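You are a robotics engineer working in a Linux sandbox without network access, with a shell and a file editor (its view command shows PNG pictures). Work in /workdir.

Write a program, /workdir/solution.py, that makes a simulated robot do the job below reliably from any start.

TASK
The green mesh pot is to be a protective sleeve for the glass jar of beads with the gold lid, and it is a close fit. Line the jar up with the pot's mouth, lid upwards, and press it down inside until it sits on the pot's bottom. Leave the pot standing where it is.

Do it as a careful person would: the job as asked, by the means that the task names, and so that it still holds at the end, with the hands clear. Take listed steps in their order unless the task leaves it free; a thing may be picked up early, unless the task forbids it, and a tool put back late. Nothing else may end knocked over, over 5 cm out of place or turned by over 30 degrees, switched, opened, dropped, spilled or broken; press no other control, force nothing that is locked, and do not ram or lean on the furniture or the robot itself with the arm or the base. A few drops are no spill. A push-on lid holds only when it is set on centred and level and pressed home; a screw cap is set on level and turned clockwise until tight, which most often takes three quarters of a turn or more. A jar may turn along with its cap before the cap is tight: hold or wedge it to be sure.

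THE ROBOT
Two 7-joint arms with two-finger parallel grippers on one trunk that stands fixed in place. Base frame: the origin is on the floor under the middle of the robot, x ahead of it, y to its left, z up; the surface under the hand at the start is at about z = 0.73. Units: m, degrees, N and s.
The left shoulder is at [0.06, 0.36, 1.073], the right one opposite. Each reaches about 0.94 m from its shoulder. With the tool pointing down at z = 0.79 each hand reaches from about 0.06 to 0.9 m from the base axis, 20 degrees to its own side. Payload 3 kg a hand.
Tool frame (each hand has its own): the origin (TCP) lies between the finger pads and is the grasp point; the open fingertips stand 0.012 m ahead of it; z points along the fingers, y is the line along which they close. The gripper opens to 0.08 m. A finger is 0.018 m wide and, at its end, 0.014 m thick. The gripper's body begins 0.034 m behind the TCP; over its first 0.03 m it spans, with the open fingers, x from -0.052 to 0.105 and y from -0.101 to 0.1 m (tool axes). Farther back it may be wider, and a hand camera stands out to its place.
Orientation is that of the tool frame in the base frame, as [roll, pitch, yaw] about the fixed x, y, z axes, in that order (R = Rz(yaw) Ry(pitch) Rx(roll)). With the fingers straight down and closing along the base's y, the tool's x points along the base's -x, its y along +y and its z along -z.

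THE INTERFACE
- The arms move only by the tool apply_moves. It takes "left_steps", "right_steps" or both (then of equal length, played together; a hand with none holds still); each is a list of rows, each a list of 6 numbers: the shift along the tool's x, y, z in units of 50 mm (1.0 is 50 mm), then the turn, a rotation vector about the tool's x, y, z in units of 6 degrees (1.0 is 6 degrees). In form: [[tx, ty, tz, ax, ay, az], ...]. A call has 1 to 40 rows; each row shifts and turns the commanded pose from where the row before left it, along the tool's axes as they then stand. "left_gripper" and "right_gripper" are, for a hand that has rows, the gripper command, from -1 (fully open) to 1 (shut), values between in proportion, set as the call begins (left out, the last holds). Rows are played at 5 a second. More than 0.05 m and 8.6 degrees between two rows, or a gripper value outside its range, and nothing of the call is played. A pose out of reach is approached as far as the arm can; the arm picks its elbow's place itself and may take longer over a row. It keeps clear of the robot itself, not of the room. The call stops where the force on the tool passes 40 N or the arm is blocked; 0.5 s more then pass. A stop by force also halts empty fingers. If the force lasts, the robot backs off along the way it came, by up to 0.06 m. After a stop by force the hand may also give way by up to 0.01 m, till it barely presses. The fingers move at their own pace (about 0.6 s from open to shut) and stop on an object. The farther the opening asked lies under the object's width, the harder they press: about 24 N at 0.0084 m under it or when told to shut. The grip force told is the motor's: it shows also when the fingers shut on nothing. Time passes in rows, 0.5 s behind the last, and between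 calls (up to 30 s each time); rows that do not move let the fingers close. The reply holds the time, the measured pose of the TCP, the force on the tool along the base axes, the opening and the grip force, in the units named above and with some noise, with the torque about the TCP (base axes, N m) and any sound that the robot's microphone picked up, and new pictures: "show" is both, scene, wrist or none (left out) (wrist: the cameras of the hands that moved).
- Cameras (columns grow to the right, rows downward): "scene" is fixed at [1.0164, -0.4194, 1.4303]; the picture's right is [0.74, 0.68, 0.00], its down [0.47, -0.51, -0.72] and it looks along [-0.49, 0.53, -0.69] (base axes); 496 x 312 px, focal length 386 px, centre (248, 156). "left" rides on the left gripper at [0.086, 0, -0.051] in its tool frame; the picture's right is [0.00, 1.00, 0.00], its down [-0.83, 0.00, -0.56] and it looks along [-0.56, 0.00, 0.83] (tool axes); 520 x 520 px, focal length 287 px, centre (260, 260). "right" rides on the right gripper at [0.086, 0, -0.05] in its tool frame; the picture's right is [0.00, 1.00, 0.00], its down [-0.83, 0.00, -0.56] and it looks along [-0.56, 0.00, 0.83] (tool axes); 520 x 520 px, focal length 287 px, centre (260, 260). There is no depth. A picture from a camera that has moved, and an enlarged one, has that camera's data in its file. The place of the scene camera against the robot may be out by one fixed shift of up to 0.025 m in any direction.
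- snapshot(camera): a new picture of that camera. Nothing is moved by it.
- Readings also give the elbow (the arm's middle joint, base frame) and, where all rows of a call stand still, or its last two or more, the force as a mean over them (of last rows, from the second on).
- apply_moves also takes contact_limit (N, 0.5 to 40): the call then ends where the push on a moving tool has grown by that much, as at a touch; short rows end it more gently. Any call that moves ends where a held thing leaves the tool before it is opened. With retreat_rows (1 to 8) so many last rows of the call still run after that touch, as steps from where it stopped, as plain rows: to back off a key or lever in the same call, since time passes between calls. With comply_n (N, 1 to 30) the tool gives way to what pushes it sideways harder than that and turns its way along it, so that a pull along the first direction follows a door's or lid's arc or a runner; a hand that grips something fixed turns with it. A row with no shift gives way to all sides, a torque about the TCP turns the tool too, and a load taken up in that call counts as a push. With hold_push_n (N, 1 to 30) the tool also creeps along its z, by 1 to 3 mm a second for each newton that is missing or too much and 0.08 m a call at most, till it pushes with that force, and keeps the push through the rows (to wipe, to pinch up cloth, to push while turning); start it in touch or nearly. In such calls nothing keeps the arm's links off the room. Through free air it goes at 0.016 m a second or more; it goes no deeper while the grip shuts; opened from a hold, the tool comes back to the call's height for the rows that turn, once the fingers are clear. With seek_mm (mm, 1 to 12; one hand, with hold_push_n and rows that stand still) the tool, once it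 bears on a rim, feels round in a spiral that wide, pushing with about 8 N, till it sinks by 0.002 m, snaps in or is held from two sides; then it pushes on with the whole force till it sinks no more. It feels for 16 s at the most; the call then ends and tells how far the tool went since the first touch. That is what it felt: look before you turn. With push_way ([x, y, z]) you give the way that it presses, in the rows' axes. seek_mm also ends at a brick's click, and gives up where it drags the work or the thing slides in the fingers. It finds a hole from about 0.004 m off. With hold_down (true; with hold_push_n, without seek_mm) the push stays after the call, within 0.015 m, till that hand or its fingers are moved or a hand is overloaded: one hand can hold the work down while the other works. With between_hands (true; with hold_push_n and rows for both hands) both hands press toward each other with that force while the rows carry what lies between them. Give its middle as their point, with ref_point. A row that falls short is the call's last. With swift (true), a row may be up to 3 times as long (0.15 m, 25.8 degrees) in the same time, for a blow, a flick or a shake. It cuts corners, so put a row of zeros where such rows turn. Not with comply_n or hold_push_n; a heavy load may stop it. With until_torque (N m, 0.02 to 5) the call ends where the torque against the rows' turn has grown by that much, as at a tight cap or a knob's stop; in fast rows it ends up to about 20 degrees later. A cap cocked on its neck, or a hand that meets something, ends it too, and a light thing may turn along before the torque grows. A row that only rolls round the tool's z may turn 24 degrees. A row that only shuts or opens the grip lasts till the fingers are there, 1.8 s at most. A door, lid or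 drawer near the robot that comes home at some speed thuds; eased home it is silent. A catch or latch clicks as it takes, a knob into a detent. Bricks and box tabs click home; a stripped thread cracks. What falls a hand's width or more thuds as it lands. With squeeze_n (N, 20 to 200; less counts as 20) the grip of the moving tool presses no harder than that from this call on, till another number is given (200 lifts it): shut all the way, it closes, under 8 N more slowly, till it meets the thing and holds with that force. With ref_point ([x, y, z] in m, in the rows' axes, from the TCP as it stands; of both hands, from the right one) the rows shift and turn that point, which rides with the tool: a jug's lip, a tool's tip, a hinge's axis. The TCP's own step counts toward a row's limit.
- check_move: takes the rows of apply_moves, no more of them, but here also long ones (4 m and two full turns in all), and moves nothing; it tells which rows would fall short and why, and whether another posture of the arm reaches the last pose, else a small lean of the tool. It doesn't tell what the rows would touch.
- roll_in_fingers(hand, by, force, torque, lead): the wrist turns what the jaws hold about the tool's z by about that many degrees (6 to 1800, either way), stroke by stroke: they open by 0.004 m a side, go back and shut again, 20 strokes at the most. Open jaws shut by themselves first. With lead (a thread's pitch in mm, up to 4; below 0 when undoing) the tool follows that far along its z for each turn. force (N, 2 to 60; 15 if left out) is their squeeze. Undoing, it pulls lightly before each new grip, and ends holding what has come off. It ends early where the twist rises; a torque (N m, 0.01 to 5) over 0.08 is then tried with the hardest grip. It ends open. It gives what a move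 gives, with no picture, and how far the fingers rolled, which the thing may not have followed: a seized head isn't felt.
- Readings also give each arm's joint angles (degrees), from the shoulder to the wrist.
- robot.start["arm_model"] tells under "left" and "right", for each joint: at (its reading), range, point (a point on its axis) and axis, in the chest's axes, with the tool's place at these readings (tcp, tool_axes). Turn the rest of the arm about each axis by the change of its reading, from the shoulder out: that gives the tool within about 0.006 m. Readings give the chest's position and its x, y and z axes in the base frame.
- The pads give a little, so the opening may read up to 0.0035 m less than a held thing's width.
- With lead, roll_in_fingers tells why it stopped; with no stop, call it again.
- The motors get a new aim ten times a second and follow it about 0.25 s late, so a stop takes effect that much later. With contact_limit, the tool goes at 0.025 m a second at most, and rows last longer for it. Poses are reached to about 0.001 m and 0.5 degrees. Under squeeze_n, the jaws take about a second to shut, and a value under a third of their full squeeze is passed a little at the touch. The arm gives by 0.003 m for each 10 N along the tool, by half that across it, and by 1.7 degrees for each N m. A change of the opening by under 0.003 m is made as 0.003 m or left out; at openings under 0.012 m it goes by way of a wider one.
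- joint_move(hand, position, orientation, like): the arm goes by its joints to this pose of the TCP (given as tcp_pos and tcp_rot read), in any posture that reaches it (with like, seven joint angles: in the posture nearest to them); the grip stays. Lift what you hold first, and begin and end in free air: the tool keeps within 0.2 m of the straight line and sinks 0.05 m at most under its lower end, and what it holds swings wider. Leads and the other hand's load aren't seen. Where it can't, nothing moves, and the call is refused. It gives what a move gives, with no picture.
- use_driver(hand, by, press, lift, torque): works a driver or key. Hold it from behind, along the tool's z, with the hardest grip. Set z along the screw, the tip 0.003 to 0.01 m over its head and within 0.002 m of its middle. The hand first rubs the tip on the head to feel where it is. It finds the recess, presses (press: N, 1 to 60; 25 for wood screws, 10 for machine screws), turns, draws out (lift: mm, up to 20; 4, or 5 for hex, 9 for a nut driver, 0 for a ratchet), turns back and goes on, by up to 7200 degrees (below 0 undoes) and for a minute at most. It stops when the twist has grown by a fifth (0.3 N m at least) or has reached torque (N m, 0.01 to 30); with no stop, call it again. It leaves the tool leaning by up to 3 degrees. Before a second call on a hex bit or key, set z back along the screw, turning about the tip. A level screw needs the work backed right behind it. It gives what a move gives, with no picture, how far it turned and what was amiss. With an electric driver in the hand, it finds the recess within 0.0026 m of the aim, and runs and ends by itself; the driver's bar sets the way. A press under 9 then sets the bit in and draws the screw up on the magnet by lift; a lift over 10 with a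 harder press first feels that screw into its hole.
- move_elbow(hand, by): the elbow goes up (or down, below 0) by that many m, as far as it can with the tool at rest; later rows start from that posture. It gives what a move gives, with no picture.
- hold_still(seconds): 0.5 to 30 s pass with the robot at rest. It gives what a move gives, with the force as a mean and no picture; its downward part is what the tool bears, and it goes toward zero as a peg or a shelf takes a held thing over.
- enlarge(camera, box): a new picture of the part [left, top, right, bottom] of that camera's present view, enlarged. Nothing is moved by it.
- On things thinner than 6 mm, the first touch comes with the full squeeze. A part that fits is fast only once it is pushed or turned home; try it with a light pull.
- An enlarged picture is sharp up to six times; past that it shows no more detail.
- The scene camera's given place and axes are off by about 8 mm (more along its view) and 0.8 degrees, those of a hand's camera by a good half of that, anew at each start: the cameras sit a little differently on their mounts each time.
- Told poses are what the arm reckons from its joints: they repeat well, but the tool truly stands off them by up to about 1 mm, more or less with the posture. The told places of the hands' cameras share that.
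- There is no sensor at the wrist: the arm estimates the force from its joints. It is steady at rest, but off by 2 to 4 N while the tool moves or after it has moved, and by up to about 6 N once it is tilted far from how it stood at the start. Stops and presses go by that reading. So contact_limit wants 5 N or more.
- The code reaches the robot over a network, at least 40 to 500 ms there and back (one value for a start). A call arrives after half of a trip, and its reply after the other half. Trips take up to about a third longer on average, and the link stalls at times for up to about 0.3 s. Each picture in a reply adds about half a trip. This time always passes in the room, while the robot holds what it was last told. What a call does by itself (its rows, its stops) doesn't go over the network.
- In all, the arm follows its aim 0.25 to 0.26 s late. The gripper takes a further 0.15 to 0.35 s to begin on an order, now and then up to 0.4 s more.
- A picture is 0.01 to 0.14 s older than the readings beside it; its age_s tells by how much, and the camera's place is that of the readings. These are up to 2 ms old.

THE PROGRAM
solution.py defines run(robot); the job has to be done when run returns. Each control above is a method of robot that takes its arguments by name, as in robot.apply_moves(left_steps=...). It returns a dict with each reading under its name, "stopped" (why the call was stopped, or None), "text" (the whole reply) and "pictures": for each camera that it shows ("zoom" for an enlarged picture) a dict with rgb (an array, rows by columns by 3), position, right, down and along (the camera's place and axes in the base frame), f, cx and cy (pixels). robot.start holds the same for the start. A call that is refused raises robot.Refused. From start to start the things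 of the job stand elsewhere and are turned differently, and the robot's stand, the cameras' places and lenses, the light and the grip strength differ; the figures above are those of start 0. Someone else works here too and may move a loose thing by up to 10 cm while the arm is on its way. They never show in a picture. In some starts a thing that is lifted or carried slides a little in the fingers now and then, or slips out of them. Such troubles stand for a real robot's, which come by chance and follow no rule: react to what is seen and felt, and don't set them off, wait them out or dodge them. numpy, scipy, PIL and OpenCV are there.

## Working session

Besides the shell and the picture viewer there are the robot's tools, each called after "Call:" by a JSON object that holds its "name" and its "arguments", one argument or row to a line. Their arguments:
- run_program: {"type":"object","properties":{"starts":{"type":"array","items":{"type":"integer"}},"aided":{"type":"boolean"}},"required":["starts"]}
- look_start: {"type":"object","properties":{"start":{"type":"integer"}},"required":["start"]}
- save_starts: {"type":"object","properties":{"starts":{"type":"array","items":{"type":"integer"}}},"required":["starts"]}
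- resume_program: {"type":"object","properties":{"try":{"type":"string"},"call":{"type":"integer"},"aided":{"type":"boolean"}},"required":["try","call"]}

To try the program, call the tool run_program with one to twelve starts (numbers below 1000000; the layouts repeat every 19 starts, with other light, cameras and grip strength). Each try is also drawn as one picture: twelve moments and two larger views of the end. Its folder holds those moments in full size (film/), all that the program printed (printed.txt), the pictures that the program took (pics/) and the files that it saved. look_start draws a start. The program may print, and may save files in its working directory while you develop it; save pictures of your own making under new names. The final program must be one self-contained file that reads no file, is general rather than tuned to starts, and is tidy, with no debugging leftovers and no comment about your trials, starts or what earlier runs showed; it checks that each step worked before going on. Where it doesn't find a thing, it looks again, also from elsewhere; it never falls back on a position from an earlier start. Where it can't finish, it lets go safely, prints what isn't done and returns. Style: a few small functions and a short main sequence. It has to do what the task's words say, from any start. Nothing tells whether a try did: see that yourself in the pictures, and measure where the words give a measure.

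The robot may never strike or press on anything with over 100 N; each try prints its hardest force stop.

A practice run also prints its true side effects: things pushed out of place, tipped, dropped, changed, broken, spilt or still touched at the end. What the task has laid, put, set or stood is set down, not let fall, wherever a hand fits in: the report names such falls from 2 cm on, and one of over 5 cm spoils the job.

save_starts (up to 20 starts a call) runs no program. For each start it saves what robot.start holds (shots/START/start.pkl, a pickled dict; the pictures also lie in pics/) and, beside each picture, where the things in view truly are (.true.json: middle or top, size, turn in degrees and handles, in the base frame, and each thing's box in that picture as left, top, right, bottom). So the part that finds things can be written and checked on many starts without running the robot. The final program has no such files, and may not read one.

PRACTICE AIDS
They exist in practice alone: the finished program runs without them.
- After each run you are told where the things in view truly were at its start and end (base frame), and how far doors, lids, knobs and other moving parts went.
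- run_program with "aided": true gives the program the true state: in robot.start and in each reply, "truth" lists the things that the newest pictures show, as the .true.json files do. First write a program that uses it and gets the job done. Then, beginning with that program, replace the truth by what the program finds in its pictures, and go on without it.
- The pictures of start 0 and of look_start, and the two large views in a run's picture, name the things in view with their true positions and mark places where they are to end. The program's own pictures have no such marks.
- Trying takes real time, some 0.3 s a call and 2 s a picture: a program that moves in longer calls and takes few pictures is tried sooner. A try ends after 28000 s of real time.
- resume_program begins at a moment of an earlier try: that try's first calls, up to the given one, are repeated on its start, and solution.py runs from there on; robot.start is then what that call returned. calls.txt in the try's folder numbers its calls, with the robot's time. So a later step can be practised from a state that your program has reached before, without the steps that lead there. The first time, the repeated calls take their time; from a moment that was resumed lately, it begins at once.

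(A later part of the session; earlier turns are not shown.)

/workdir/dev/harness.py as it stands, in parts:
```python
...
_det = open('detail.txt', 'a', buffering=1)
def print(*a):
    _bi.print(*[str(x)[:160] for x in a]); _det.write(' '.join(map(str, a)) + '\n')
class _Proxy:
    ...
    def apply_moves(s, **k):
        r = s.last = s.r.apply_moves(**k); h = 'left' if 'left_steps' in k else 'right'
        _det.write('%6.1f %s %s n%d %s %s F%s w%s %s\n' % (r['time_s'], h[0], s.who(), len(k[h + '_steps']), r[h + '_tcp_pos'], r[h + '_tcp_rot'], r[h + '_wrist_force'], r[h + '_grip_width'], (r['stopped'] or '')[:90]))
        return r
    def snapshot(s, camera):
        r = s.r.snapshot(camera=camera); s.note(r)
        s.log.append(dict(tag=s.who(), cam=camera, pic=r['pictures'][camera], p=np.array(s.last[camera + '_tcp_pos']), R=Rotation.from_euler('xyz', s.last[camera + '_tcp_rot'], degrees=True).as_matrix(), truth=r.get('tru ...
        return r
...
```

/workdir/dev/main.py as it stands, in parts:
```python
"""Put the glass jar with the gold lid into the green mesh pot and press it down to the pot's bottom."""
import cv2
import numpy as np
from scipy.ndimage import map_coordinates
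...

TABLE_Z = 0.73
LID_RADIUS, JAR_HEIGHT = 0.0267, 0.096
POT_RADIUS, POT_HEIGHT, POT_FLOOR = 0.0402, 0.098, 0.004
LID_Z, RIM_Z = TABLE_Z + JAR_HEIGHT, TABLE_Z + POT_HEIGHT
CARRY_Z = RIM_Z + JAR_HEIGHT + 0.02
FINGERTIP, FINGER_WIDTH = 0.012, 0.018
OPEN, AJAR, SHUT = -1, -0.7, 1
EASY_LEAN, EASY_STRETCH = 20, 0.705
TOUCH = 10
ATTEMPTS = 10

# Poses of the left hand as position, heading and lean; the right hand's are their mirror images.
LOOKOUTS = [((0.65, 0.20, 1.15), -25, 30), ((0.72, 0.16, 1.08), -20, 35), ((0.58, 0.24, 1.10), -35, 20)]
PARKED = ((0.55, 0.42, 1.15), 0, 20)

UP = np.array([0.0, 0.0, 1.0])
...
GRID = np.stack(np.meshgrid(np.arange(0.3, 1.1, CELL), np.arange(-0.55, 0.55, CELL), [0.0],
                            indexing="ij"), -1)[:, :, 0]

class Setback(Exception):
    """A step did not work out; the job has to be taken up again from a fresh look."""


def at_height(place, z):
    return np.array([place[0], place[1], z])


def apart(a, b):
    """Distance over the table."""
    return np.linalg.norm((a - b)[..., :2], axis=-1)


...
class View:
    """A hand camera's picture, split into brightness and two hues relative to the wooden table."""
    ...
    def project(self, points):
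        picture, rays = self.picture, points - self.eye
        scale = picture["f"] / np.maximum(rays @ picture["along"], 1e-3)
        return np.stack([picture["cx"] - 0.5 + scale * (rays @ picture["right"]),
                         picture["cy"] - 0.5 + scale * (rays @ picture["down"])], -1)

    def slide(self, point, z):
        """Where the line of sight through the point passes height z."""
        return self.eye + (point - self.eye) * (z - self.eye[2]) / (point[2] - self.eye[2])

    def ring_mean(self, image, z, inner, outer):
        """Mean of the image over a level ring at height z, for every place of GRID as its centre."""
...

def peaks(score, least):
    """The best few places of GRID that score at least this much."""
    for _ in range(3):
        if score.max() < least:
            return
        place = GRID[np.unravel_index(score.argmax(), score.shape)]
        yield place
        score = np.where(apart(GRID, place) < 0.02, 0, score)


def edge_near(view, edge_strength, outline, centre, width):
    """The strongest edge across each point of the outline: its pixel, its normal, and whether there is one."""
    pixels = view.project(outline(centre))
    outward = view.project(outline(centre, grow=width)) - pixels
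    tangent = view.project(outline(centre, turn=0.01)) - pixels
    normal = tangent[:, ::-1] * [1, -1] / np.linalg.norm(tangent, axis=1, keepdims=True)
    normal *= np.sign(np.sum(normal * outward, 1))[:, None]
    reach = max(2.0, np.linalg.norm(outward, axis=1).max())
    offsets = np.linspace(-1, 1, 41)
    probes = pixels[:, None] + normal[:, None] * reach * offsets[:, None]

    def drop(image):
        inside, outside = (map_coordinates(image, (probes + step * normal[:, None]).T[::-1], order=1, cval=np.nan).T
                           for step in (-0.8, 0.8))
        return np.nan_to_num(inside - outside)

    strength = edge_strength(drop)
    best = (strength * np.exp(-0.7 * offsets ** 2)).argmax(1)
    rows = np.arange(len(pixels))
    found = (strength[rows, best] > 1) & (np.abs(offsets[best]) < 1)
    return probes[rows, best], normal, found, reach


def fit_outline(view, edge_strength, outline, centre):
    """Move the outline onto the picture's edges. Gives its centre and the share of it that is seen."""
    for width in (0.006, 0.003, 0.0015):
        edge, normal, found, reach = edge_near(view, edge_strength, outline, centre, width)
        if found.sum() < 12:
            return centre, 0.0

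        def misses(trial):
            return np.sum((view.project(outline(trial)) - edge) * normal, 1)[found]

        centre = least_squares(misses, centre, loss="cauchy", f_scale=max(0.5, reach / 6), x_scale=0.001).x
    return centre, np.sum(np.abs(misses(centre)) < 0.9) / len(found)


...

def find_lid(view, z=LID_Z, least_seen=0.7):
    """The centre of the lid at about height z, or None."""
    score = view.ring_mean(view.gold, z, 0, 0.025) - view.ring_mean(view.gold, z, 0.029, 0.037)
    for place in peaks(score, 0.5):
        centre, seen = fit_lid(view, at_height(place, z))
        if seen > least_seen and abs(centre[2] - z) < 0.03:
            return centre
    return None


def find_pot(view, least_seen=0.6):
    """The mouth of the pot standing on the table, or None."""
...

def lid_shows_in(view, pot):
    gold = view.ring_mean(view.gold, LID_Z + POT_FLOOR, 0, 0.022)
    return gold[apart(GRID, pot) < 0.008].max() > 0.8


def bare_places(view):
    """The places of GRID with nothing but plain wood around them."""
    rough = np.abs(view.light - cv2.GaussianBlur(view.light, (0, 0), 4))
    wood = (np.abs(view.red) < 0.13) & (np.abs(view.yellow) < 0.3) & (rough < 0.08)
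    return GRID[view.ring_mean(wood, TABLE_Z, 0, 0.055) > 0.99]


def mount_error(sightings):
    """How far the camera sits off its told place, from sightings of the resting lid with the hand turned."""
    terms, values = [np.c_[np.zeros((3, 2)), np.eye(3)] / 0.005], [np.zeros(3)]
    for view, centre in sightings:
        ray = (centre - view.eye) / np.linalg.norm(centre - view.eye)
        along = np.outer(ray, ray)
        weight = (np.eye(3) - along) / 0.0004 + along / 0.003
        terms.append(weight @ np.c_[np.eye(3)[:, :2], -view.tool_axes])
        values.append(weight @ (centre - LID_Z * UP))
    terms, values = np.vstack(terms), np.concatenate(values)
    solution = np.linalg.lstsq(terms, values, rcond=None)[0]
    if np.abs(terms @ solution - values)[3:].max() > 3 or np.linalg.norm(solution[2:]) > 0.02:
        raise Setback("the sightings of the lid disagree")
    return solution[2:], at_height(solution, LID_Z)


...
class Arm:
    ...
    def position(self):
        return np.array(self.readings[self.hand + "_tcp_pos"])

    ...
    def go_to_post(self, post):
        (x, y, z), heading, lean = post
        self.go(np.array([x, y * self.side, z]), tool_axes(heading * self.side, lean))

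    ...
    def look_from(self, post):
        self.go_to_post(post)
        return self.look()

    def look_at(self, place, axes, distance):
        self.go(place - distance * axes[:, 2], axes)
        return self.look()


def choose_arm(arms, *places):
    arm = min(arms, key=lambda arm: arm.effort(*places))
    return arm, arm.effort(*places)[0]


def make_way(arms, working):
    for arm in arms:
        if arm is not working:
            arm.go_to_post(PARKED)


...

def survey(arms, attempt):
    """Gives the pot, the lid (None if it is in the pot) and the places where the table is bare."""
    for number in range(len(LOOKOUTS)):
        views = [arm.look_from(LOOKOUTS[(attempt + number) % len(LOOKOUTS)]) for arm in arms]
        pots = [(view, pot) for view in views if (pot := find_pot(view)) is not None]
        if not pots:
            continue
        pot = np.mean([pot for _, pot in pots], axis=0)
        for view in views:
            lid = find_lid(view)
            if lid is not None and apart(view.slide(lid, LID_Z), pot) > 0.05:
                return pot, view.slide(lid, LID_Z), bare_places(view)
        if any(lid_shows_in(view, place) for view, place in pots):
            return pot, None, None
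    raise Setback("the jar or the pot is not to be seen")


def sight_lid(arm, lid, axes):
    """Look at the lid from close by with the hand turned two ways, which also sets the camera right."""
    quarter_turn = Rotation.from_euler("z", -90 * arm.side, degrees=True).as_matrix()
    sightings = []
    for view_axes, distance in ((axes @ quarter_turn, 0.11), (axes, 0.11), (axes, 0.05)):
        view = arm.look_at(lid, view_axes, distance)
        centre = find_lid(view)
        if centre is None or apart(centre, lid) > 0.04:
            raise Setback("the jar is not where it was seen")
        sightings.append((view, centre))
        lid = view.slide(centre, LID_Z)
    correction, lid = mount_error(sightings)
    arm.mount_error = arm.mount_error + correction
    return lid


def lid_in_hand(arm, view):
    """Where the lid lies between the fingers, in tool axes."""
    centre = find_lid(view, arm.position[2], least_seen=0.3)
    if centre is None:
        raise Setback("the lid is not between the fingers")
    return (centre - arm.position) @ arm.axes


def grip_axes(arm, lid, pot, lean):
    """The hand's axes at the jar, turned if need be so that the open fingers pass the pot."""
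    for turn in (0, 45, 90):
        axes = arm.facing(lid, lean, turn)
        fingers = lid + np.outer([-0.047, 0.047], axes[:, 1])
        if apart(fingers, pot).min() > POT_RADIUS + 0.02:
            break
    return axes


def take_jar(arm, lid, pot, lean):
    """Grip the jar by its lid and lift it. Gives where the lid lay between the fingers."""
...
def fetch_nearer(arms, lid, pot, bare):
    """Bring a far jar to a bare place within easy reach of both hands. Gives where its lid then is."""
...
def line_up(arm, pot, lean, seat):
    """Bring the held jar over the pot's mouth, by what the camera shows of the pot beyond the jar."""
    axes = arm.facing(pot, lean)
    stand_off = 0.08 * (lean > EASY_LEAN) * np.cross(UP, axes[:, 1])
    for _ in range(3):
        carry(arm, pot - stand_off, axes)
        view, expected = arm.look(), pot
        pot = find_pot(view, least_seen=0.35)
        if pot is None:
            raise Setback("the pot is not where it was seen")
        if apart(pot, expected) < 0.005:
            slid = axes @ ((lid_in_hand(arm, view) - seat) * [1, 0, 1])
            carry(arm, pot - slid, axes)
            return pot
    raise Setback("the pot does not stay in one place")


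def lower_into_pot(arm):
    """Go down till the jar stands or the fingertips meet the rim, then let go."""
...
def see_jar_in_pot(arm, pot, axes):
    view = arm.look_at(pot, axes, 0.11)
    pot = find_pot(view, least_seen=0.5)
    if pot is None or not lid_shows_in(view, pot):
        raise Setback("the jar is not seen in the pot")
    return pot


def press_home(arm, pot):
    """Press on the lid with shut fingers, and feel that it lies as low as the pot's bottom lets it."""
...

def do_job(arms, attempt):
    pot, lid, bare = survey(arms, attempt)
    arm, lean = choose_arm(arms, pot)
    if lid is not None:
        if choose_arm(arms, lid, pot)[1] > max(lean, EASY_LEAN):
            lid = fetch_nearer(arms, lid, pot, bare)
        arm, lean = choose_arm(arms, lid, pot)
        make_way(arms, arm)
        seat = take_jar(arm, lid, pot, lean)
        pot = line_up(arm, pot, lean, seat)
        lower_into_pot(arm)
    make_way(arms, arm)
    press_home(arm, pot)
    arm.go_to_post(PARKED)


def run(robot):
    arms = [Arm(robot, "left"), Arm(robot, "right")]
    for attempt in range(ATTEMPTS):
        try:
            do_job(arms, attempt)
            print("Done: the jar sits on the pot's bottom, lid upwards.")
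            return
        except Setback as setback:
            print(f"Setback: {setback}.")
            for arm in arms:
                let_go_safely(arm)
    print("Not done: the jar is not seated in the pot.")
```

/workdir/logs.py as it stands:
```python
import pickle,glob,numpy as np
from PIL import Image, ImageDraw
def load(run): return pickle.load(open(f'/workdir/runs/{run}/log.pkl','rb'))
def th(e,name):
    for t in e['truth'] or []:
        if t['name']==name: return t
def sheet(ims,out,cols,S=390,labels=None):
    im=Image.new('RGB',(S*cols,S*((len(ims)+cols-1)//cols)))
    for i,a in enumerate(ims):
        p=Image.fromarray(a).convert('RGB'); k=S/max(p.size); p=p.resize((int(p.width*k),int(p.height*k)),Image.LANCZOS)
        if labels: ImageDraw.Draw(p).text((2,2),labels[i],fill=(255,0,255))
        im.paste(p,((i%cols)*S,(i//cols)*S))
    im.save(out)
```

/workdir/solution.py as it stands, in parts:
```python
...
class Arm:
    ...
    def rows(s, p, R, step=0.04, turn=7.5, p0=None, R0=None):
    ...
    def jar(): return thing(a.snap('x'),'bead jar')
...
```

View /workdir/pics/g.png

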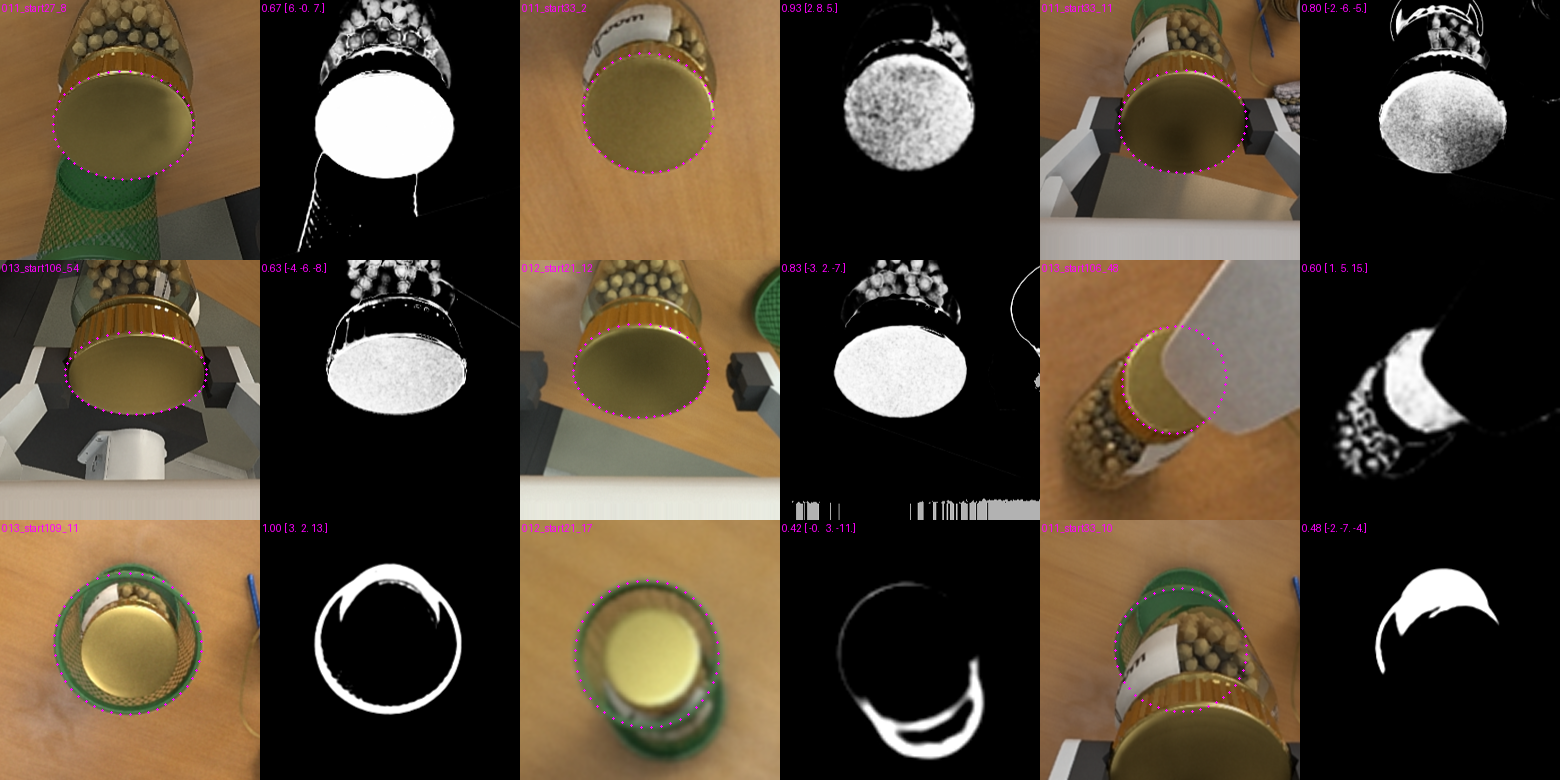

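```bash
cd /workdir && cp dev/main.py dev/main_v1.py && python - <<'EOF'
s=open('dev/main.py').read()
def rep(a,b,n=1):
    global s
    assert s.count(a)==n,(a,s.count(a))
    s=s.replace(a,b)
def between(a,b,new):
    global s
    i=s.index(a); j=s.index(b,i); s=s[:i]+new+s[j:]
rep('import cv2\n','from collections import namedtuple\n\nimport cv2\n')
rep('ATTEMPTS = 10','ATTEMPTS = 24')
rep('''class Setback(''','''# centre: where the outline's size puts the thing; place: where the line of sight meets the thing's known height.
Sighting = namedtuple("Sighting", "merit centre place view")


class Setback(''')
between('def peaks(','def edge_near(','')
rep('np.sum(np.abs(misses(centre)) < 0.9) / len(found)','np.sum(np.abs(misses(centre)) < 0.45 * reach) / len(found)')
between('def find_lid(','def lid_shows_in(','''def sightings(view, score, z, fit):
    """Those of the best-scoring places of GRID where the outline fits at about height z."""
    for _ in range(3):
        if score.max() < 0.3:
            return
        peak = GRID[np.unravel_index(score.argmax(), score.shape)]
        centre, seen = fit(view, at_height(peak, z))
        if seen > 0.35 and abs(centre[2] - z) < 0.03:
            yield Sighting(score.max() * seen, centre, view.slide(centre, z), view)
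        score = np.where(apart(GRID, peak) < 0.03, 0, score)


def lids(view, z=LID_Z):
    score = view.ring_mean(view.gold, z, 0, 0.025) - view.ring_mean(view.gold, z, 0.029, 0.037)
    return sightings(view, score, z, fit_lid)


def pots(view):
    score = sum(view.ring_mean(view.green, z, inner, 0.04) - view.ring_mean(view.green, z, 0.043, 0.048)
                for z, inner in ((RIM_Z, 0.0355), (TABLE_Z, 0.03)))
    return sightings(view, score, RIM_Z, fit_pot)


def best(candidates, complaint, near=None):
    candidates = [one for one in candidates if near is None or apart(one.place, near) < 0.04]
    if not candidates:
        raise Setback(complaint)
    return max(candidates, key=lambda one: one.merit)


''')
rep('def mount_error(sightings):','def mount_error(seen_lids):')
rep('    for view, centre in sightings:\n','    for _, centre, _, view in seen_lids:\n')
between('def survey(','def sight_lid(','''def survey(arms, lookout):
    """Gives the sightings of the pot and of the lid; the latter is None if the jar is in the pot."""
    views = [arm.look_from(lookout) for arm in arms]
    pot = best((one for view in views for one in pots(view)), "the pot is not to be seen")
    outside = [one for view in views for one in lids(view) if one.merit > 0.4 and apart(one.place, pot.place) > 0.05]
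    if not outside and lid_shows_in(pot.view, pot.place):
        return pot, None
    return pot, best(outside, "the jar is not to be seen standing")


''')
between('    sightings = []\n','    arm.mount_error = arm.mount_error','''    seen_lids = []
    for view_axes, distance in ((axes @ quarter_turn, 0.11), (axes, 0.11), (axes, 0.05)):
        view = arm.look_at(lid, view_axes, distance)
        seen_lids.append(best(lids(view), "the jar is not where it was seen", near=lid))
        lid = seen_lids[-1].place
    correction, lid = mount_error(seen_lids)
''')
between('    centre = find_lid(view, arm.position[2]','\n\ndef grip_axes','''    lid = best(lids(view, arm.position[2]), "the lid is not between the fingers", near=arm.position)
    return (lid.centre - arm.position) @ arm.axes
''')
between('        pot = find_pot(view, least_seen=0.35)','        if apart(pot, expected)','''        pot = best(pots(view), "the pot is not where it was seen").place
''')
between('    pot = find_pot(view, least_seen=0.5)','        raise Setback("the jar is not seen in','''    pot = best(pots(view), "the pot is not where it was seen", near=pot).place
    if not lid_shows_in(view, pot):
''')
between('def do_job(','def run(','''def insert_jar(arms, seen_lid, pot):
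    lid = seen_lid.place
    if choose_arm(arms, lid, pot)[1] > max(choose_arm(arms, pot)[1], EASY_LEAN):
        lid = fetch_nearer(arms, lid, pot, bare_places(seen_lid.view))
    arm, lean = choose_arm(arms, lid, pot)
    make_way(arms, arm)
    seat = take_jar(arm, lid, pot, lean)
    pot = line_up(arm, pot, lean, seat)
    lower_into_pot(arm)
    return arm, pot


def do_job(arms, lookout):
    seen_pot, seen_lid = survey(arms, lookout)
    if seen_lid:
        arm, pot = insert_jar(arms, seen_lid, seen_pot.place)
    else:
        arm, pot = choose_arm(arms, seen_pot.place)[0], seen_pot.place
        make_way(arms, arm)
    press_home(arm, pot)
    arm.go_to_post(PARKED)


''')
rep('do_job(arms, attempt)','do_job(arms, LOOKOUTS[attempt % len(LOOKOUTS)])')
open('dev/main.py','w').write(s)
EOF
cat > ev12.py <<'EOF'
import sys,glob; sys.path.insert(0,'dev')
import logs
from main import *
from multiprocessing import Pool
np.set_printoptions(precision=2,suppress=True,linewidth=200)
def one(f):
    out=[]; r=f.split('/')[1]; J=P=None
    for k,e in enumerate(logs.load(r)):
        if logs.th(e,'bead jar'): J=np.array(logs.th(e,'bead jar')['centre'])+[0,0,0.0495]
        if logs.th(e,'hook pot'): P=np.array(logs.th(e,'hook pot')['centre'])+[0,0,0.049]
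        if J is None or P is None or e['cam']=='scene': continue
        v=View(e['pic'],e['R'],np.zeros(3)); t=e['tag']
        vis=lambda X:(lambda u:40<u[0]<480 and 40<u[1]<340)(v.project(X))
        def ev(S,T,name):
            S=list(S)
            if vis(T) or 'survey' not in name: out.append((name,r,k,max([s.merit for s in S if apart(s.place,T)<0.025],default=0)))
            for s in S:
                if apart(s.place,T)>=0.025: out.append((name+' FALSE'+(' inpot' if apart(s.place,P)<0.05 else ''),r,k,-s.merit))
        if 'survey' in t:
            if apart(J,P)>0.02: ev(lids(v),J,'survey lid')
            ev(pots(v),P,'survey pot')
        elif 'sight_lid' in t:
            if vis(J): ev(lids(v),J,'close lid')
        elif 'take_jar' in t: ev(lids(v,e['p'][2]),J,'open-hand lid')
        elif 'line_up' in t:
            ev(lids(v,e['p'][2]),J,'held lid')
            if apart(e['p'],P)<0.02: ev(pots(v),P,'held pot')
        elif 'see_jar' in t: ev(pots(v),P,'full pot')
    return out
if __name__=='__main__':
    fs=sorted(sum([glob.glob('runs/%s*/log.pkl'%a) for a in sys.argv[1:]],[]))
    R=sum(Pool(4).map(one,fs),[])
    for n in sorted({r[0] for r in R}):
        X=sorted([r for r in R if r[0]==n],key=lambda r:r[3])
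        print('%-24s n%3d med %.2f '%(n,len(X),abs(X[len(X)//2][3])),' '.join('%.2f(%s_%d)'%(abs(x[3]),x[1],x[2]) for x in X[:4]))
EOF
python ev12.py 009 010 011 012 013
```

```text
close lid                n124 med 0.88  0.66(011_start33_2) 0.67(013_start109_2) 0.71(013_start114_8) 0.76(011_start30_4)
close lid FALSE          n 10 med 0.23  0.33(013_start112_2) 0.29(010_start23_2) 0.28(011_start38_2) 0.26(011_start38_2)
close lid FALSE inpot    n 13 med 0.31  0.48(011_start41_7) 0.46(011_start41_13) 0.41(012_start25_11) 0.39(013_start110_3)
full pot                 n 48 med 0.98  0.45(013_start109_11) 0.46(013_start109_12) 0.60(012_start24_12) 0.60(012_start24_11)
held lid                 n 31 med 0.81  0.33(013_start106_54) 0.51(011_start33_10) 0.55(012_start24_9) 0.55(012_start24_10)
held lid FALSE           n  1 med 0.12  0.12(010_start23_6)
held pot                 n 28 med 0.48  0.33(011_start33_10) 0.36(013_start109_10) 0.38(012_start25_6) 0.41(013_start105_6)
open-hand lid            n 41 med 0.88  0.36(012_start21_12) 0.57(011_start33_9) 0.62(012_start24_8) 0.66(013_start106_53)
survey lid               n 81 med 0.86  0.27(013_start106_48) 0.35(013_start106_24) 0.52(009_start19_0) 0.55(013_start107_1)
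survey lid FALSE         n  5 med 0.14  0.26(013_start111_0) 0.14(009_start13_1) 0.14(011_start27_0) 0.12(013_start106_32)
survey lid FALSE inpot   n 15 med 0.17  0.29(013_start106_41) 0.26(011_start27_1) 0.24(013_start106_9) 0.23(013_start106_17)
survey pot               n 93 med 1.14  0.24(012_start21_17) 0.48(012_start21_1) 0.50(011_start38_1) 0.68(009_start17_1)
```

```bash
cd /workdir && python - <<'EOF'
s=open('dev/main.py').read()
i=s.index('def mount_error(seen_lids):')
head=s[:i].replace('< 0.008].max() > 0.8','< 0.008].max(initial=0) > 0.8')
tail='''def calibrate(seen_lids):
    """From sightings of the resting lid with the hand turned: the camera's mount error, and the lid's place."""
    terms, values = [np.c_[np.zeros((3, 2)), np.eye(3)] / 0.005], [np.zeros(3)]
    for _, centre, _, view in seen_lids:
        ray = (centre - view.eye) / np.linalg.norm(centre - view.eye)
        along = np.outer(ray, ray)
        weight = (np.eye(3) - along) / 0.0004 + along / 0.003
        terms.append(weight @ np.c_[np.eye(3)[:, :2], -view.tool_axes])
        values.append(weight @ (centre - LID_Z * UP))
    terms, values = np.vstack(terms), np.concatenate(values)
    solution = np.linalg.lstsq(terms, values, rcond=None)[0]
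    if np.abs(terms @ solution - values)[3:].max() > 4 or np.linalg.norm(solution[2:]) > 0.025:
        raise Setback("the sightings of the lid disagree")
    return solution[2:], at_height(solution, LID_Z)


# ---------------------------------------------------------------- moving

def hand_axes(heading, lean):
    """Tool axes with the fingers down and leaning toward the heading, the camera on that side (degrees)."""
    return Rotation.from_euler("xyz", [180, -lean, heading], degrees=True).as_matrix()


class Arm:
    def __init__(self, robot, hand):
        self.robot, self.hand, self.readings = robot, hand, robot.start
        self.side = 1 if hand == "left" else -1
        self.shoulder = np.array(robot.start["chest position"]) + [0.06, 0.36 * self.side, 0]
        self.mount_error = np.zeros(3)
        self.taken_from = None

    @property
    def position(self):
        return np.array(self.readings[self.hand + "_tcp_pos"])

    @property
    def axes(self):
        return Rotation.from_euler("xyz", self.readings[self.hand + "_tcp_rot"], degrees=True).as_matrix()

    def holds_lid(self):
        return abs(self.readings[self.hand + "_grip_width"] - 2 * LID_RADIUS) < 0.005

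    def stretch(self, places, lean):
        """The wrist's distance from the shoulder, with the TCP at these places and this lean."""
        cos, sin = np.cos(np.radians(lean)), np.sin(np.radians(lean))
        return np.hypot(apart(places, self.shoulder) - WRIST_OFFSET * cos - HAND_LENGTH * sin,
                        places[:, 2] - self.shoulder[2] + HAND_LENGTH * cos - WRIST_OFFSET * sin)

    def effort(self, *places):
        """The least lean with which the hand works at all these places, and the stretch it then has."""
        points = np.array([at_height(place, z) for place in places for z in (LID_Z, CARRY_Z)])
        lean = next((lean for lean in range(0, 45, 5) if self.stretch(points, lean).max() < EASY_STRETCH), 45)
        return lean, self.stretch(points, lean).max()

    def facing(self, place, lean, turn=0):
        outward = place - self.shoulder
        return hand_axes(np.degrees(np.arctan2(outward[1], outward[0])) + turn * self.side, lean)

    def post(self, position, heading, lean):
        return np.multiply(position, [1, self.side, 1]), hand_axes(heading * self.side, lean)

    def attitude(self, axes):
        """Tool axes as a tilt about x and y and a heading, counted so that the wrist stays in its range."""
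        tilt = Rotation.align_vectors([axes[:, 2]], [-UP])[0]
        x, y, _ = tilt.inv().apply(axes[:, 0])
        return np.r_[tilt.as_rotvec()[:2], self.side * (np.pi / 2 + np.arctan2(-x, self.side * y))]

    def rows_to(self, position, axes, step):
        start, end = np.r_[self.position, self.attitude(self.axes)], np.r_[position, self.attitude(axes)]
        count = max(np.linalg.norm((end - start)[:3]) / step, np.degrees(np.linalg.norm((end - start)[3:])) / 6.5)
        poses = np.linspace(start, end, int(count) + 2)
        turns = (Rotation.from_rotvec(poses[:, 3:] * [1, 1, 0]) * Rotation.from_rotvec(poses[:, 3:] * UP)
                 * Rotation.from_matrix(hand_axes(0, 0)))
        back = turns[:-1].inv()
        return np.c_[back.apply(np.diff(poses[:, :3], axis=0)) / 0.05, (back * turns[1:]).as_rotvec(degrees=True) / 6]

    def play(self, rows, **options):
        """Gives why the rows were stopped, or None."""
        for first in range(0, len(rows), 40):
            options[self.hand + "_steps"] = rows[first:first + 40].tolist()
            try:
                self.readings = self.robot.apply_moves(**options)
            except self.robot.Refused as refusal:
                return f"refused: {refusal}"
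            if self.readings["stopped"]:
                return self.readings["stopped"]
        return None

    def move(self, position, axes=None, step=0.04, **options):
        return self.play(self.rows_to(position, self.axes if axes is None else axes, step), **options)

    def go(self, position, axes=None, step=0.04, **options):
        """A move that has to arrive."""
        stopped = self.move(position, axes, step, **options)
        if stopped or np.linalg.norm(self.position - position) > 0.008:
            raise Setback(stopped or f"the {self.hand} hand does not reach that far")

    def grip(self, command):
        self.play(np.zeros((1, 6)), **{self.hand + "_gripper": command})

    def look(self):
        self.play(np.zeros((1, 6)))
        return View(self.robot.snapshot(camera=self.hand)["pictures"][self.hand], self.axes, self.mount_error)

    def look_from(self, position, axes):
        self.go(position, axes)
        return self.look()


def easiest(arms, *places):
    """The arm that works most easily at all these places, and the lean it needs."""
    arm = min(arms, key=lambda arm: arm.effort(*places))
    return arm, arm.effort(*places)[0]


def take_arm(arms, *places):
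    """As easiest, and the other arm gets out of the way."""
    chosen, lean = easiest(arms, *places)
    for arm in arms:
        if arm is not chosen:
            arm.go(*arm.post(*PARKED))
    return chosen, lean


# ---------------------------------------------------------------- the steps

def survey(arms, lookout):
    """Gives the pot's place and the sighting of the lid, which is None if the jar is in the pot."""
    views = [arm.look_from(*arm.post(*lookout)) for arm in arms]
    pot = best((one for view in views for one in pots(view)), "the pot is not to be seen")
    outside = [one for view in views for one in lids(view) if one.merit > 0.4 and apart(one.place, pot.place) > 0.05]
    if not outside and lid_shows_in(pot.view, pot.place):
        return pot.place, None
    return pot.place, best(outside, "the jar is not to be seen standing")


def grip_axes(arm, lid, pot, lean):
    """The hand's axes at the jar, turned if need be so that the open fingers pass the pot."""
    for turn in (0, 45, 90):
        axes = arm.facing(lid, lean, turn)
        fingers = lid + np.outer([-0.047, 0.047], axes[:, 1])
        if apart(fingers, pot).min() > POT_RADIUS + 0.02:
            break
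    return axes


def sight_lid(arm, lid, axes):
    """Look at the lid from close by with the hand turned two ways, which also sets the camera right."""
    quarter_turn = Rotation.from_euler("z", -90 * arm.side, degrees=True).as_matrix()
    arm.mount_error, seen_lids = np.zeros(3), []
    for view_axes, distance in ((axes @ quarter_turn, HOVER), (axes, HOVER), (axes, 0.05)):
        view = arm.look_from(lid - distance * axes[:, 2], view_axes)
        seen_lids.append(best(lids(view), "the jar is not where it was seen", near=lid))
        lid = seen_lids[-1].place
    arm.mount_error, lid = calibrate(seen_lids)
    return lid


def lid_in_hand(arm, view):
    """Where the lid lies between the fingers, in tool axes."""
    lid = best(lids(view, arm.position[2]), "the lid is not between the fingers", near=arm.position)
    return (lid.centre - arm.position) @ arm.axes


def carry(arm, place, axes):
    arm.go(at_height(place, CARRY_Z), axes, step=0.02)
    if not arm.holds_lid():
        raise Setback("the jar slipped out")


def take_jar(arm, lid, pot, lean):
    """Grip the jar by its lid and lift it. Gives where the lid then lies between the fingers."""
    axes = grip_axes(arm, lid, pot, lean)
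    lid = sight_lid(arm, lid, axes)
    arm.go(lid + 0.001 * UP, axes, step=0.01, contact_limit=TOUCH)
    seat = lid_in_hand(arm, arm.look())
    if np.linalg.norm(seat) > 0.008:
        raise Setback("the jar is not in the middle of the hand")
    arm.grip(SHUT)
    if not arm.holds_lid():
        raise Setback("the fingers did not close on the lid")
    arm.taken_from = lid, axes
    carry(arm, lid, axes)
    return seat * [1, 0, 1]


def release(arm):
    """Let go of the lid, rise straight up and open the hand."""
    if arm.holds_lid():
        arm.grip(AJAR)
    arm.taken_from = None
    arm.move(at_height(arm.position, max(arm.position[2], CARRY_Z)), step=0.02)
    arm.grip(OPEN)


def set_down(arm, place, axes):
    carry(arm, place, axes)
    arm.move(at_height(place, LID_Z - 0.005), axes, step=0.004, contact_limit=TOUCH)
    release(arm)


def fetch_nearer(arms, seen_lid, pot):
    """Bring a far jar to a bare place within easy reach of both hands. Gives where its lid then is."""
    lid, places = seen_lid.place, bare_places(seen_lid.view) + LID_Z * UP
    easy = np.all([arm.stretch(places, 0) < EASY_STRETCH for arm in arms], axis=0)
    places = places[easy & (apart(places, pot) > 0.13)]
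    if not len(places):
        return lid
    place = places[apart(places, lid).argmin()]
    arm, lean = take_arm(arms, lid)
    take_jar(arm, lid, pot, lean)
    set_down(arm, place, arm.facing(place, lean))
    return place


def line_up(arm, pot, lean, seat):
    """Bring the held jar over the pot's mouth, by what the camera shows of the pot beyond the jar."""
    axes = arm.facing(pot, lean)
    stand_off = 0.08 * np.cross(UP, axes[:, 1]) if lean > EASY_LEAN else 0
    for _ in range(3):
        carry(arm, pot - stand_off, axes)
        view, expected = arm.look(), pot
        pot = best(pots(view), "the pot is not where it was seen").place
        if apart(pot, expected) < 0.005:
            slide = axes @ (lid_in_hand(arm, view) - seat)
            carry(arm, pot - slide, axes)
            return pot
    raise Setback("the pot does not stay in one place")


def lower_into_pot(arm):
    """Go down till the jar stands or the fingertips meet the rim, then let go."""
    arm.move(at_height(arm.position, RIM_Z), step=0.003, contact_limit=TOUCH)
    if not arm.holds_lid():
        raise Setback("the jar slipped out")
    if arm.position[2] > RIM_Z + FINGERTIP + 0.008:
        raise Setback("the jar did not go into the pot")
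    arm.move(arm.position + 0.001 * UP)
    release(arm)


def see_jar_in_pot(arm, pot, axes):
    view = arm.look_from(pot - HOVER * axes[:, 2], axes)
    pot = best(pots(view), "the pot is not where it was seen", near=pot).place
    if not lid_shows_in(view, pot):
        raise Setback("the jar is not seen in the pot")
    return pot


def press_home(arm, pot):
    """Press on the lid with shut fingers, and feel that it lies as low as the pot's bottom lets it."""
    axes = arm.facing(pot, arm.effort(pot)[0])
    pot = see_jar_in_pot(arm, pot, axes)
    seated = LID_Z + POT_FLOOR - FINGERTIP * axes[2, 2] + FINGER_WIDTH / 2 * axes[2, 0]
    arm.grip(SHUT)
    for force in PRESSES:
        arm.move(at_height(pot, seated + 0.02), axes, step=0.01, contact_limit=TOUCH)
        touched = arm.move(at_height(pot, seated - 0.02), axes, step=0.002, contact_limit=force)
        if touched and abs(arm.position[2] - seated) < 0.004:
            release(arm)
            see_jar_in_pot(arm, pot, axes)
            return
    raise Setback("the jar does not sit on the pot's bottom")


def withdraw(arm):
    """Put a jar that is still held back where it came from, and take the open hand away."""
    if arm.taken_from and arm.holds_lid():
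        try:
            carry(arm, arm.position, arm.axes)
            set_down(arm, *arm.taken_from)
        except Setback as setback:
            print(f"While putting the jar back: {setback}.")
    release(arm)
    arm.move(*arm.post(*PARKED))


def do_job(arms, lookout):
    pot, seen_lid = survey(arms, lookout)
    if seen_lid:
        too_far = easiest(arms, seen_lid.place, pot)[1] > max(easiest(arms, pot)[1], EASY_LEAN)
        lid = fetch_nearer(arms, seen_lid, pot) if too_far else seen_lid.place
        arm, lean = take_arm(arms, lid, pot)
        seat = take_jar(arm, lid, pot, lean)
        pot = line_up(arm, pot, lean, seat)
        lower_into_pot(arm)
    else:
        arm, _ = take_arm(arms, pot)
    press_home(arm, pot)
    arm.go(*arm.post(*PARKED))


def run(robot):
    arms = [Arm(robot, "left"), Arm(robot, "right")]
    for attempt in range(ATTEMPTS):
        try:
            do_job(arms, LOOKOUTS[attempt % len(LOOKOUTS)])
            print("Done: the jar sits on the pot's bottom, lid upwards.")
            return
        except Setback as setback:
            print(f"Setback: {setback}.")
            for arm in arms:
                withdraw(arm)
    print("Not done: the jar is not seated in the pot.")
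'''
a=head.index('TABLE_Z = 0.73'); b=head.index('# Poses of the left')
head=head[:a]+'''TABLE_Z = 0.73
LID_RADIUS, JAR_HEIGHT = 0.0267, 0.096
POT_RADIUS, POT_HEIGHT, POT_FLOOR = 0.0402, 0.098, 0.004
LID_Z, RIM_Z = TABLE_Z + JAR_HEIGHT, TABLE_Z + POT_HEIGHT
CARRY_Z = RIM_Z + JAR_HEIGHT + 0.02
HOVER = 0.11

FINGERTIP, FINGER_WIDTH = 0.012, 0.018
HAND_LENGTH, WRIST_OFFSET = 0.207, 0.088
EASY_LEAN, EASY_STRETCH = 20, 0.705
OPEN, AJAR, SHUT = -1, -0.7, 1
TOUCH, PRESSES = 10, (15, 30)
ATTEMPTS = 24

'''+head[b:]
open('dev/main.py','w').write(head+tail)
h=open('dev/harness.py').read()
h+='''
_go = Arm.go
def _go2(self, position, axes=None, step=0.04, **o):
    try: _go(self, position, axes, step, **o)
    finally: _det.write('   GOERR %.1f\\n' % (1000 * np.linalg.norm(self.position - position)))
Arm.go = _go2
_cal = calibrate
def calibrate(x):
    r = _cal(x); _det.write('   CAL %s %s\\n' % (np.round(r[0] * 1000, 1), np.round(r[1], 4))); return r
_lih = lid_in_hand
def lid_in_hand(a, v):
    r = _lih(a, v); _det.write('   INHAND %s\\n' % np.round(r * 1000, 1)); return r
'''
open('dev/harness.py','w').write(h)
EOF
sed -n 1,62p dev/main.py; wc -l dev/main.py; python -m pyflakes dev/main.py 2>&1 | head; awk 'length>120' dev/main.py
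cat > dev/inject.py <<'EOF'


_KEY = {}
_run2, _line, _fetch, _grip_axes = run, line_up, fetch_nearer, grip_axes
def fetch_nearer(arms, seen_lid, pot):
    if _KEY['m'] == 'norelay': return seen_lid.place
    return _fetch(arms, seen_lid, pot)
def line_up(arm, pot, lean, seat):
    if _KEY['m'] == 'adjacent' and not _KEY.get('done'):
        _KEY['done'] = 1
        ax = arm.facing(pot, lean); place = pot + 0.084 * ax[:, 1] * -arm.side
        set_down(arm, place, ax); raise Setback('injected: jar put next to the pot')
    if _KEY['m'] == 'cross' and not _KEY.get('done'):
        _KEY['done'] = 1; raise Setback('injected: while holding')
    return _line(arm, pot, lean, seat)
def run(robot):
    j = [t for t in robot.start['truth'] if t['name'] == 'bead jar'][0]['centre']
    _KEY['m'] = MODES.get(round(j[0], 3), 'none'); print('mode', _KEY['m'])
    _run2(robot)
EOF
(cat dev/main.py dev/harness.py dev/inject.py; echo "MODES={0.901:'norelay',0.805:'cross',0.565:'adjacent',0.587:'adjacent'}") > solution.py
```

```text
"""Put the glass jar with the gold lid into the green mesh pot and press it down to the pot's bottom."""
from collections import namedtuple

import cv2
import numpy as np
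from scipy.ndimage import map_coordinates
from scipy.optimize import least_squares
from scipy.spatial.transform import Rotation

TABLE_Z = 0.73
LID_RADIUS, JAR_HEIGHT = 0.0267, 0.096
POT_RADIUS, POT_HEIGHT, POT_FLOOR = 0.0402, 0.098, 0.004
LID_Z, RIM_Z = TABLE_Z + JAR_HEIGHT, TABLE_Z + POT_HEIGHT
CARRY_Z = RIM_Z + JAR_HEIGHT + 0.02
HOVER = 0.11

FINGERTIP, FINGER_WIDTH = 0.012, 0.018
HAND_LENGTH, WRIST_OFFSET = 0.207, 0.088
EASY_LEAN, EASY_STRETCH = 20, 0.705
OPEN, AJAR, SHUT = -1, -0.7, 1
TOUCH, PRESSES = 10, (15, 30)
ATTEMPTS = 24

# Poses of the left hand as position, heading and lean; the right hand's are their mirror images.
LOOKOUTS = [((0.65, 0.20, 1.15), -25, 30), ((0.72, 0.16, 1.08), -20, 35), ((0.58, 0.24, 1.10), -35, 20)]
PARKED = ((0.55, 0.42, 1.15), 0, 20)

UP = np.array([0.0, 0.0, 1.0])
CELL = 0.002
GRID = np.stack(np.meshgrid(np.arange(0.3, 1.1, CELL), np.arange(-0.55, 0.55, CELL), [0.0],
                            indexing="ij"), -1)[:, :, 0]


# centre: where the outline's size puts the thing; place: where the line of sight meets the thing's known height.
Sighting = namedtuple("Sighting", "merit centre place view")


class Setback(Exception):
    """A step did not work out; the job has to be taken up again from a fresh look."""


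def at_height(place, z):
    return np.array([place[0], place[1], z])


def apart(a, b):
    """Distance over the table."""
    return np.linalg.norm((a - b)[..., :2], axis=-1)


def spokes(turn=0.0):
    angles = np.radians(np.arange(0, 360, 4)) + turn
    return np.stack([np.cos(angles), np.sin(angles), 0 * angles], 1)


# ---------------------------------------------------------------- seeing

class View:
    """A hand camera's picture, split into brightness and two hues relative to the wooden table."""

    def __init__(self, picture, tool_axes, mount_error):
        self.picture, self.tool_axes = picture, tool_axes
501 dev/main.py
python3.13: No module named pyflakes
```

Call:
{"name": "run_program", "arguments": {
  "starts": [60,52,48,47],
  "aided": true
}}

```text
start 60: the program ran to its end; ended at 462 s after 303 calls; force stops 0; side effects: none; picture: runs/015_start60/film.png
truly, at the start (base frame, m): bead jar middle [0.901, 0.029, 0.776], turned -17.0 degrees; hook pot middle [0.686, -0.092, 0.779], turned 31.0 degrees; gold strap end middle [0.67, -0.388, 0.732]; pressing board middle [0.725, 0.44, 0.741], turned -90.0 degrees; woven pouch middle [0.765, -0.376, 0.748]; gold strap middle [0.784, -0.402, 0.76]; woven pouch middle [0.693, -0.497, 0.747]; gold ribbon middle [0.827, -0.258, 0.731]; lid middle [0.901, 0.029, 0.819], turned -17.0 degrees
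truly, at the end (base frame, m): hook pot middle [0.686, -0.092, 0.779], turned 31.0 degrees; woven pouch middle [0.693, -0.497, 0.747]; gold strap end middle [0.67, -0.388, 0.732]; pressing board middle [0.725, 0.44, 0.741], turned -90.0 degrees
mode norelay
Setback: stopped in row 6 (left hand): the held thing left the tool; the commanded pose is now the measured one.
Setback: the jar is not to be seen standing.
Setback: the jar is not to be seen standing.
Setback: the jar is not to be seen standing.
Setback: the jar is not to be seen standing.
Setback: the jar is not to be seen standing.
Setback: the jar is not to be seen standing.
Setback: the jar is not to be seen standing.
Setback: the jar is not to be seen standing.
Setback: the jar is not to be seen standing.
Setback: the jar is not to be seen standing.
Setback: the jar is not to be seen standing.
Setback: the jar is not to be seen standing.
Setback: the jar is not to be seen standing.
Setback: the jar is not to be seen standing.
Setback: the jar is not to be seen standing.
Setback: the jar is not to be seen standing.
Setback: the jar is not to be seen standing.
Setback: the jar is not to be seen standing.
Setback: the jar is not to be seen standing.
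Setback: the jar is not to be seen standing.
Setback: the jar is not to be seen standing.
Setback: the jar is not to be seen standing.
Setback: the jar is not to be seen standing.
Not done: the jar is not seated in the pot.

start 52: the program ran to its end; ended at 170 s after 95 calls; force stops 0; side effects: none; picture: runs/015_start52/film.png
truly, at the start (base frame, m): bead jar middle [0.805, 0.145, 0.776], turned -130.0 degrees; hook pot middle [0.843, -0.101, 0.779], turned -135.0 degrees; lid middle [0.805, 0.145, 0.819], turned -130.0 degrees; pressing board middle [0.725, 0.44, 0.741], turned -90.0 degrees; gold strap end middle [0.67, -0.388, 0.732]; woven pouch middle [0.765, -0.376, 0.748]; gold strap middle [0.784, -0.402, 0.76]; woven pouch middle [0.693, -0.497, 0.747]; gold ribbon middle [0.827, -0.258, 0.731]; crochet hook middle [0.86, -0.217, 0.732], turned -90.0 degrees; ribbon spool middle [0.906, -0.243, 0.765], turned 32.0 degrees
truly, at the end (base frame, m): bead jar middle [0.841, -0.103, 0.78], turned -153.0 degrees; hook pot middle [0.843, -0.101, 0.779], turned -135.0 degrees; woven pouch middle [0.693, -0.497, 0.747]; gold strap end middle [0.67, -0.388, 0.732]; pressing board middle [0.725, 0.44, 0.741], turned -90.0 degrees
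mode cross
Setback: injected: while holding.
Done: the jar sits on the pot's bottom, lid upwards.

start 48: the program ran to its end; ended at 278 s after 174 calls; force stops 0; side effects: none; picture: runs/015_start48/film.png
truly, at the start (base frame, m): bead jar middle [0.565, 0.023, 0.776], turned -15.0 degrees; hook pot middle [0.718, 0.035, 0.779], turned 76.0 degrees; lid middle [0.565, 0.023, 0.819], turned -15.0 degrees; woven pouch middle [0.715, -0.326, 0.748]; gold strap middle [0.734, -0.352, 0.76]; gold strap end middle [0.62, -0.338, 0.732]; gold ribbon middle [0.777, -0.208, 0.731]; woven pouch middle [0.643, -0.447, 0.747]; crochet hook middle [0.81, -0.166, 0.732], turned -90.0 degrees; ribbon spool middle [0.856, -0.193, 0.765], turned 32.0 degrees; rainbow yarn hank middle [0.907, -0.283, 0.737], turned -90.0 degrees; weaving comb middle [0.926, -0.198, 0.732], turned -90.0 degrees; pressing board middle [0.675, 0.49, 0.741], turned -90.0 degrees
truly, at the end (base frame, m): bead jar middle [0.731, 0.026, 0.78], turned -57.0 degrees; hook pot middle [0.728, 0.027, 0.779], turned 77.0 degrees; woven pouch middle [0.643, -0.447, 0.747]; pressing board middle [0.675, 0.49, 0.741], turned -90.0 degrees; gold strap end middle [0.62, -0.338, 0.732]; gold strap middle [0.734, -0.352, 0.76]; woven pouch middle [0.715, -0.326, 0.748]
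mode adjacent
Setback: injected: jar put next to the pot.
Setback: the jar is not in the middle of the hand.
Setback: the jar is not in the middle of the hand.
Setback: the jar is not in the middle of the hand.
Setback: the jar is not in the middle of the hand.
Done: the jar sits on the pot's bottom, lid upwards.

start 47: the program ran to its end; ended at 148 s after 74 calls; force stops 0; side effects: none; picture: runs/015_start47/film.png
truly, at the start (base frame, m): bead jar middle [0.587, -0.054, 0.776], turned 163.0 degrees; hook pot middle [0.704, -0.039, 0.779], turned 14.0 degrees; lid middle [0.587, -0.054, 0.819], turned 163.0 degrees; gold strap middle [0.684, -0.352, 0.76]; woven pouch middle [0.665, -0.326, 0.748]; gold strap end middle [0.57, -0.338, 0.732]; gold ribbon middle [0.727, -0.208, 0.731]; woven pouch middle [0.593, -0.447, 0.747]; ribbon spool middle [0.806, -0.193, 0.765], turned 32.0 degrees; crochet hook middle [0.76, -0.167, 0.732], turned -90.0 degrees; rainbow yarn hank middle [0.857, -0.284, 0.737], turned -90.0 degrees; leather tag middle [0.805, 0.244, 0.731], turned -82.0 degrees; weaving comb middle [0.876, -0.198, 0.732], turned -90.0 degrees; yarn strand middle [0.884, -0.338, 0.736]; royal blue yarn hank middle [0.893, -0.308, 0.738], turned -90.0 degrees; flowered ribbon end middle [0.751, -0.518, 0.734]
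truly, at the end (base frame, m): bead jar middle [0.706, -0.039, 0.78], turned -149.0 degrees; hook pot middle [0.704, -0.037, 0.779], turned 14.0 degrees; woven pouch middle [0.593, -0.447, 0.747]; gold strap middle [0.684, -0.352, 0.76]; pressing board middle [0.625, 0.49, 0.741], turned -90.0 degrees; gold strap end middle [0.57, -0.338, 0.732]; woven pouch middle [0.665, -0.326, 0.748]; dotted lining middle [0.565, -0.578, 0.733], its own corners [[0.467, -0.512, 0.733], [0.568, -0.69, 0.734], [0.653, -0.621, 0.736], [0.573, -0.489, 0.746]], 100% lying open
truly, parts that move: eyelet press lever turns from 0 (shut) to 40 (open) degrees: -0 at the start, -0 to -0 on the way, -0 at the end; eyelet press ram slides from 0 (shut) to 22 (open) mm: -0 at the start, -0 to -0 on the way, -0 at the end
mode adjacent
Setback: injected: jar put next to the pot.
Done: the jar sits on the pot's bottom, lid upwards.
```

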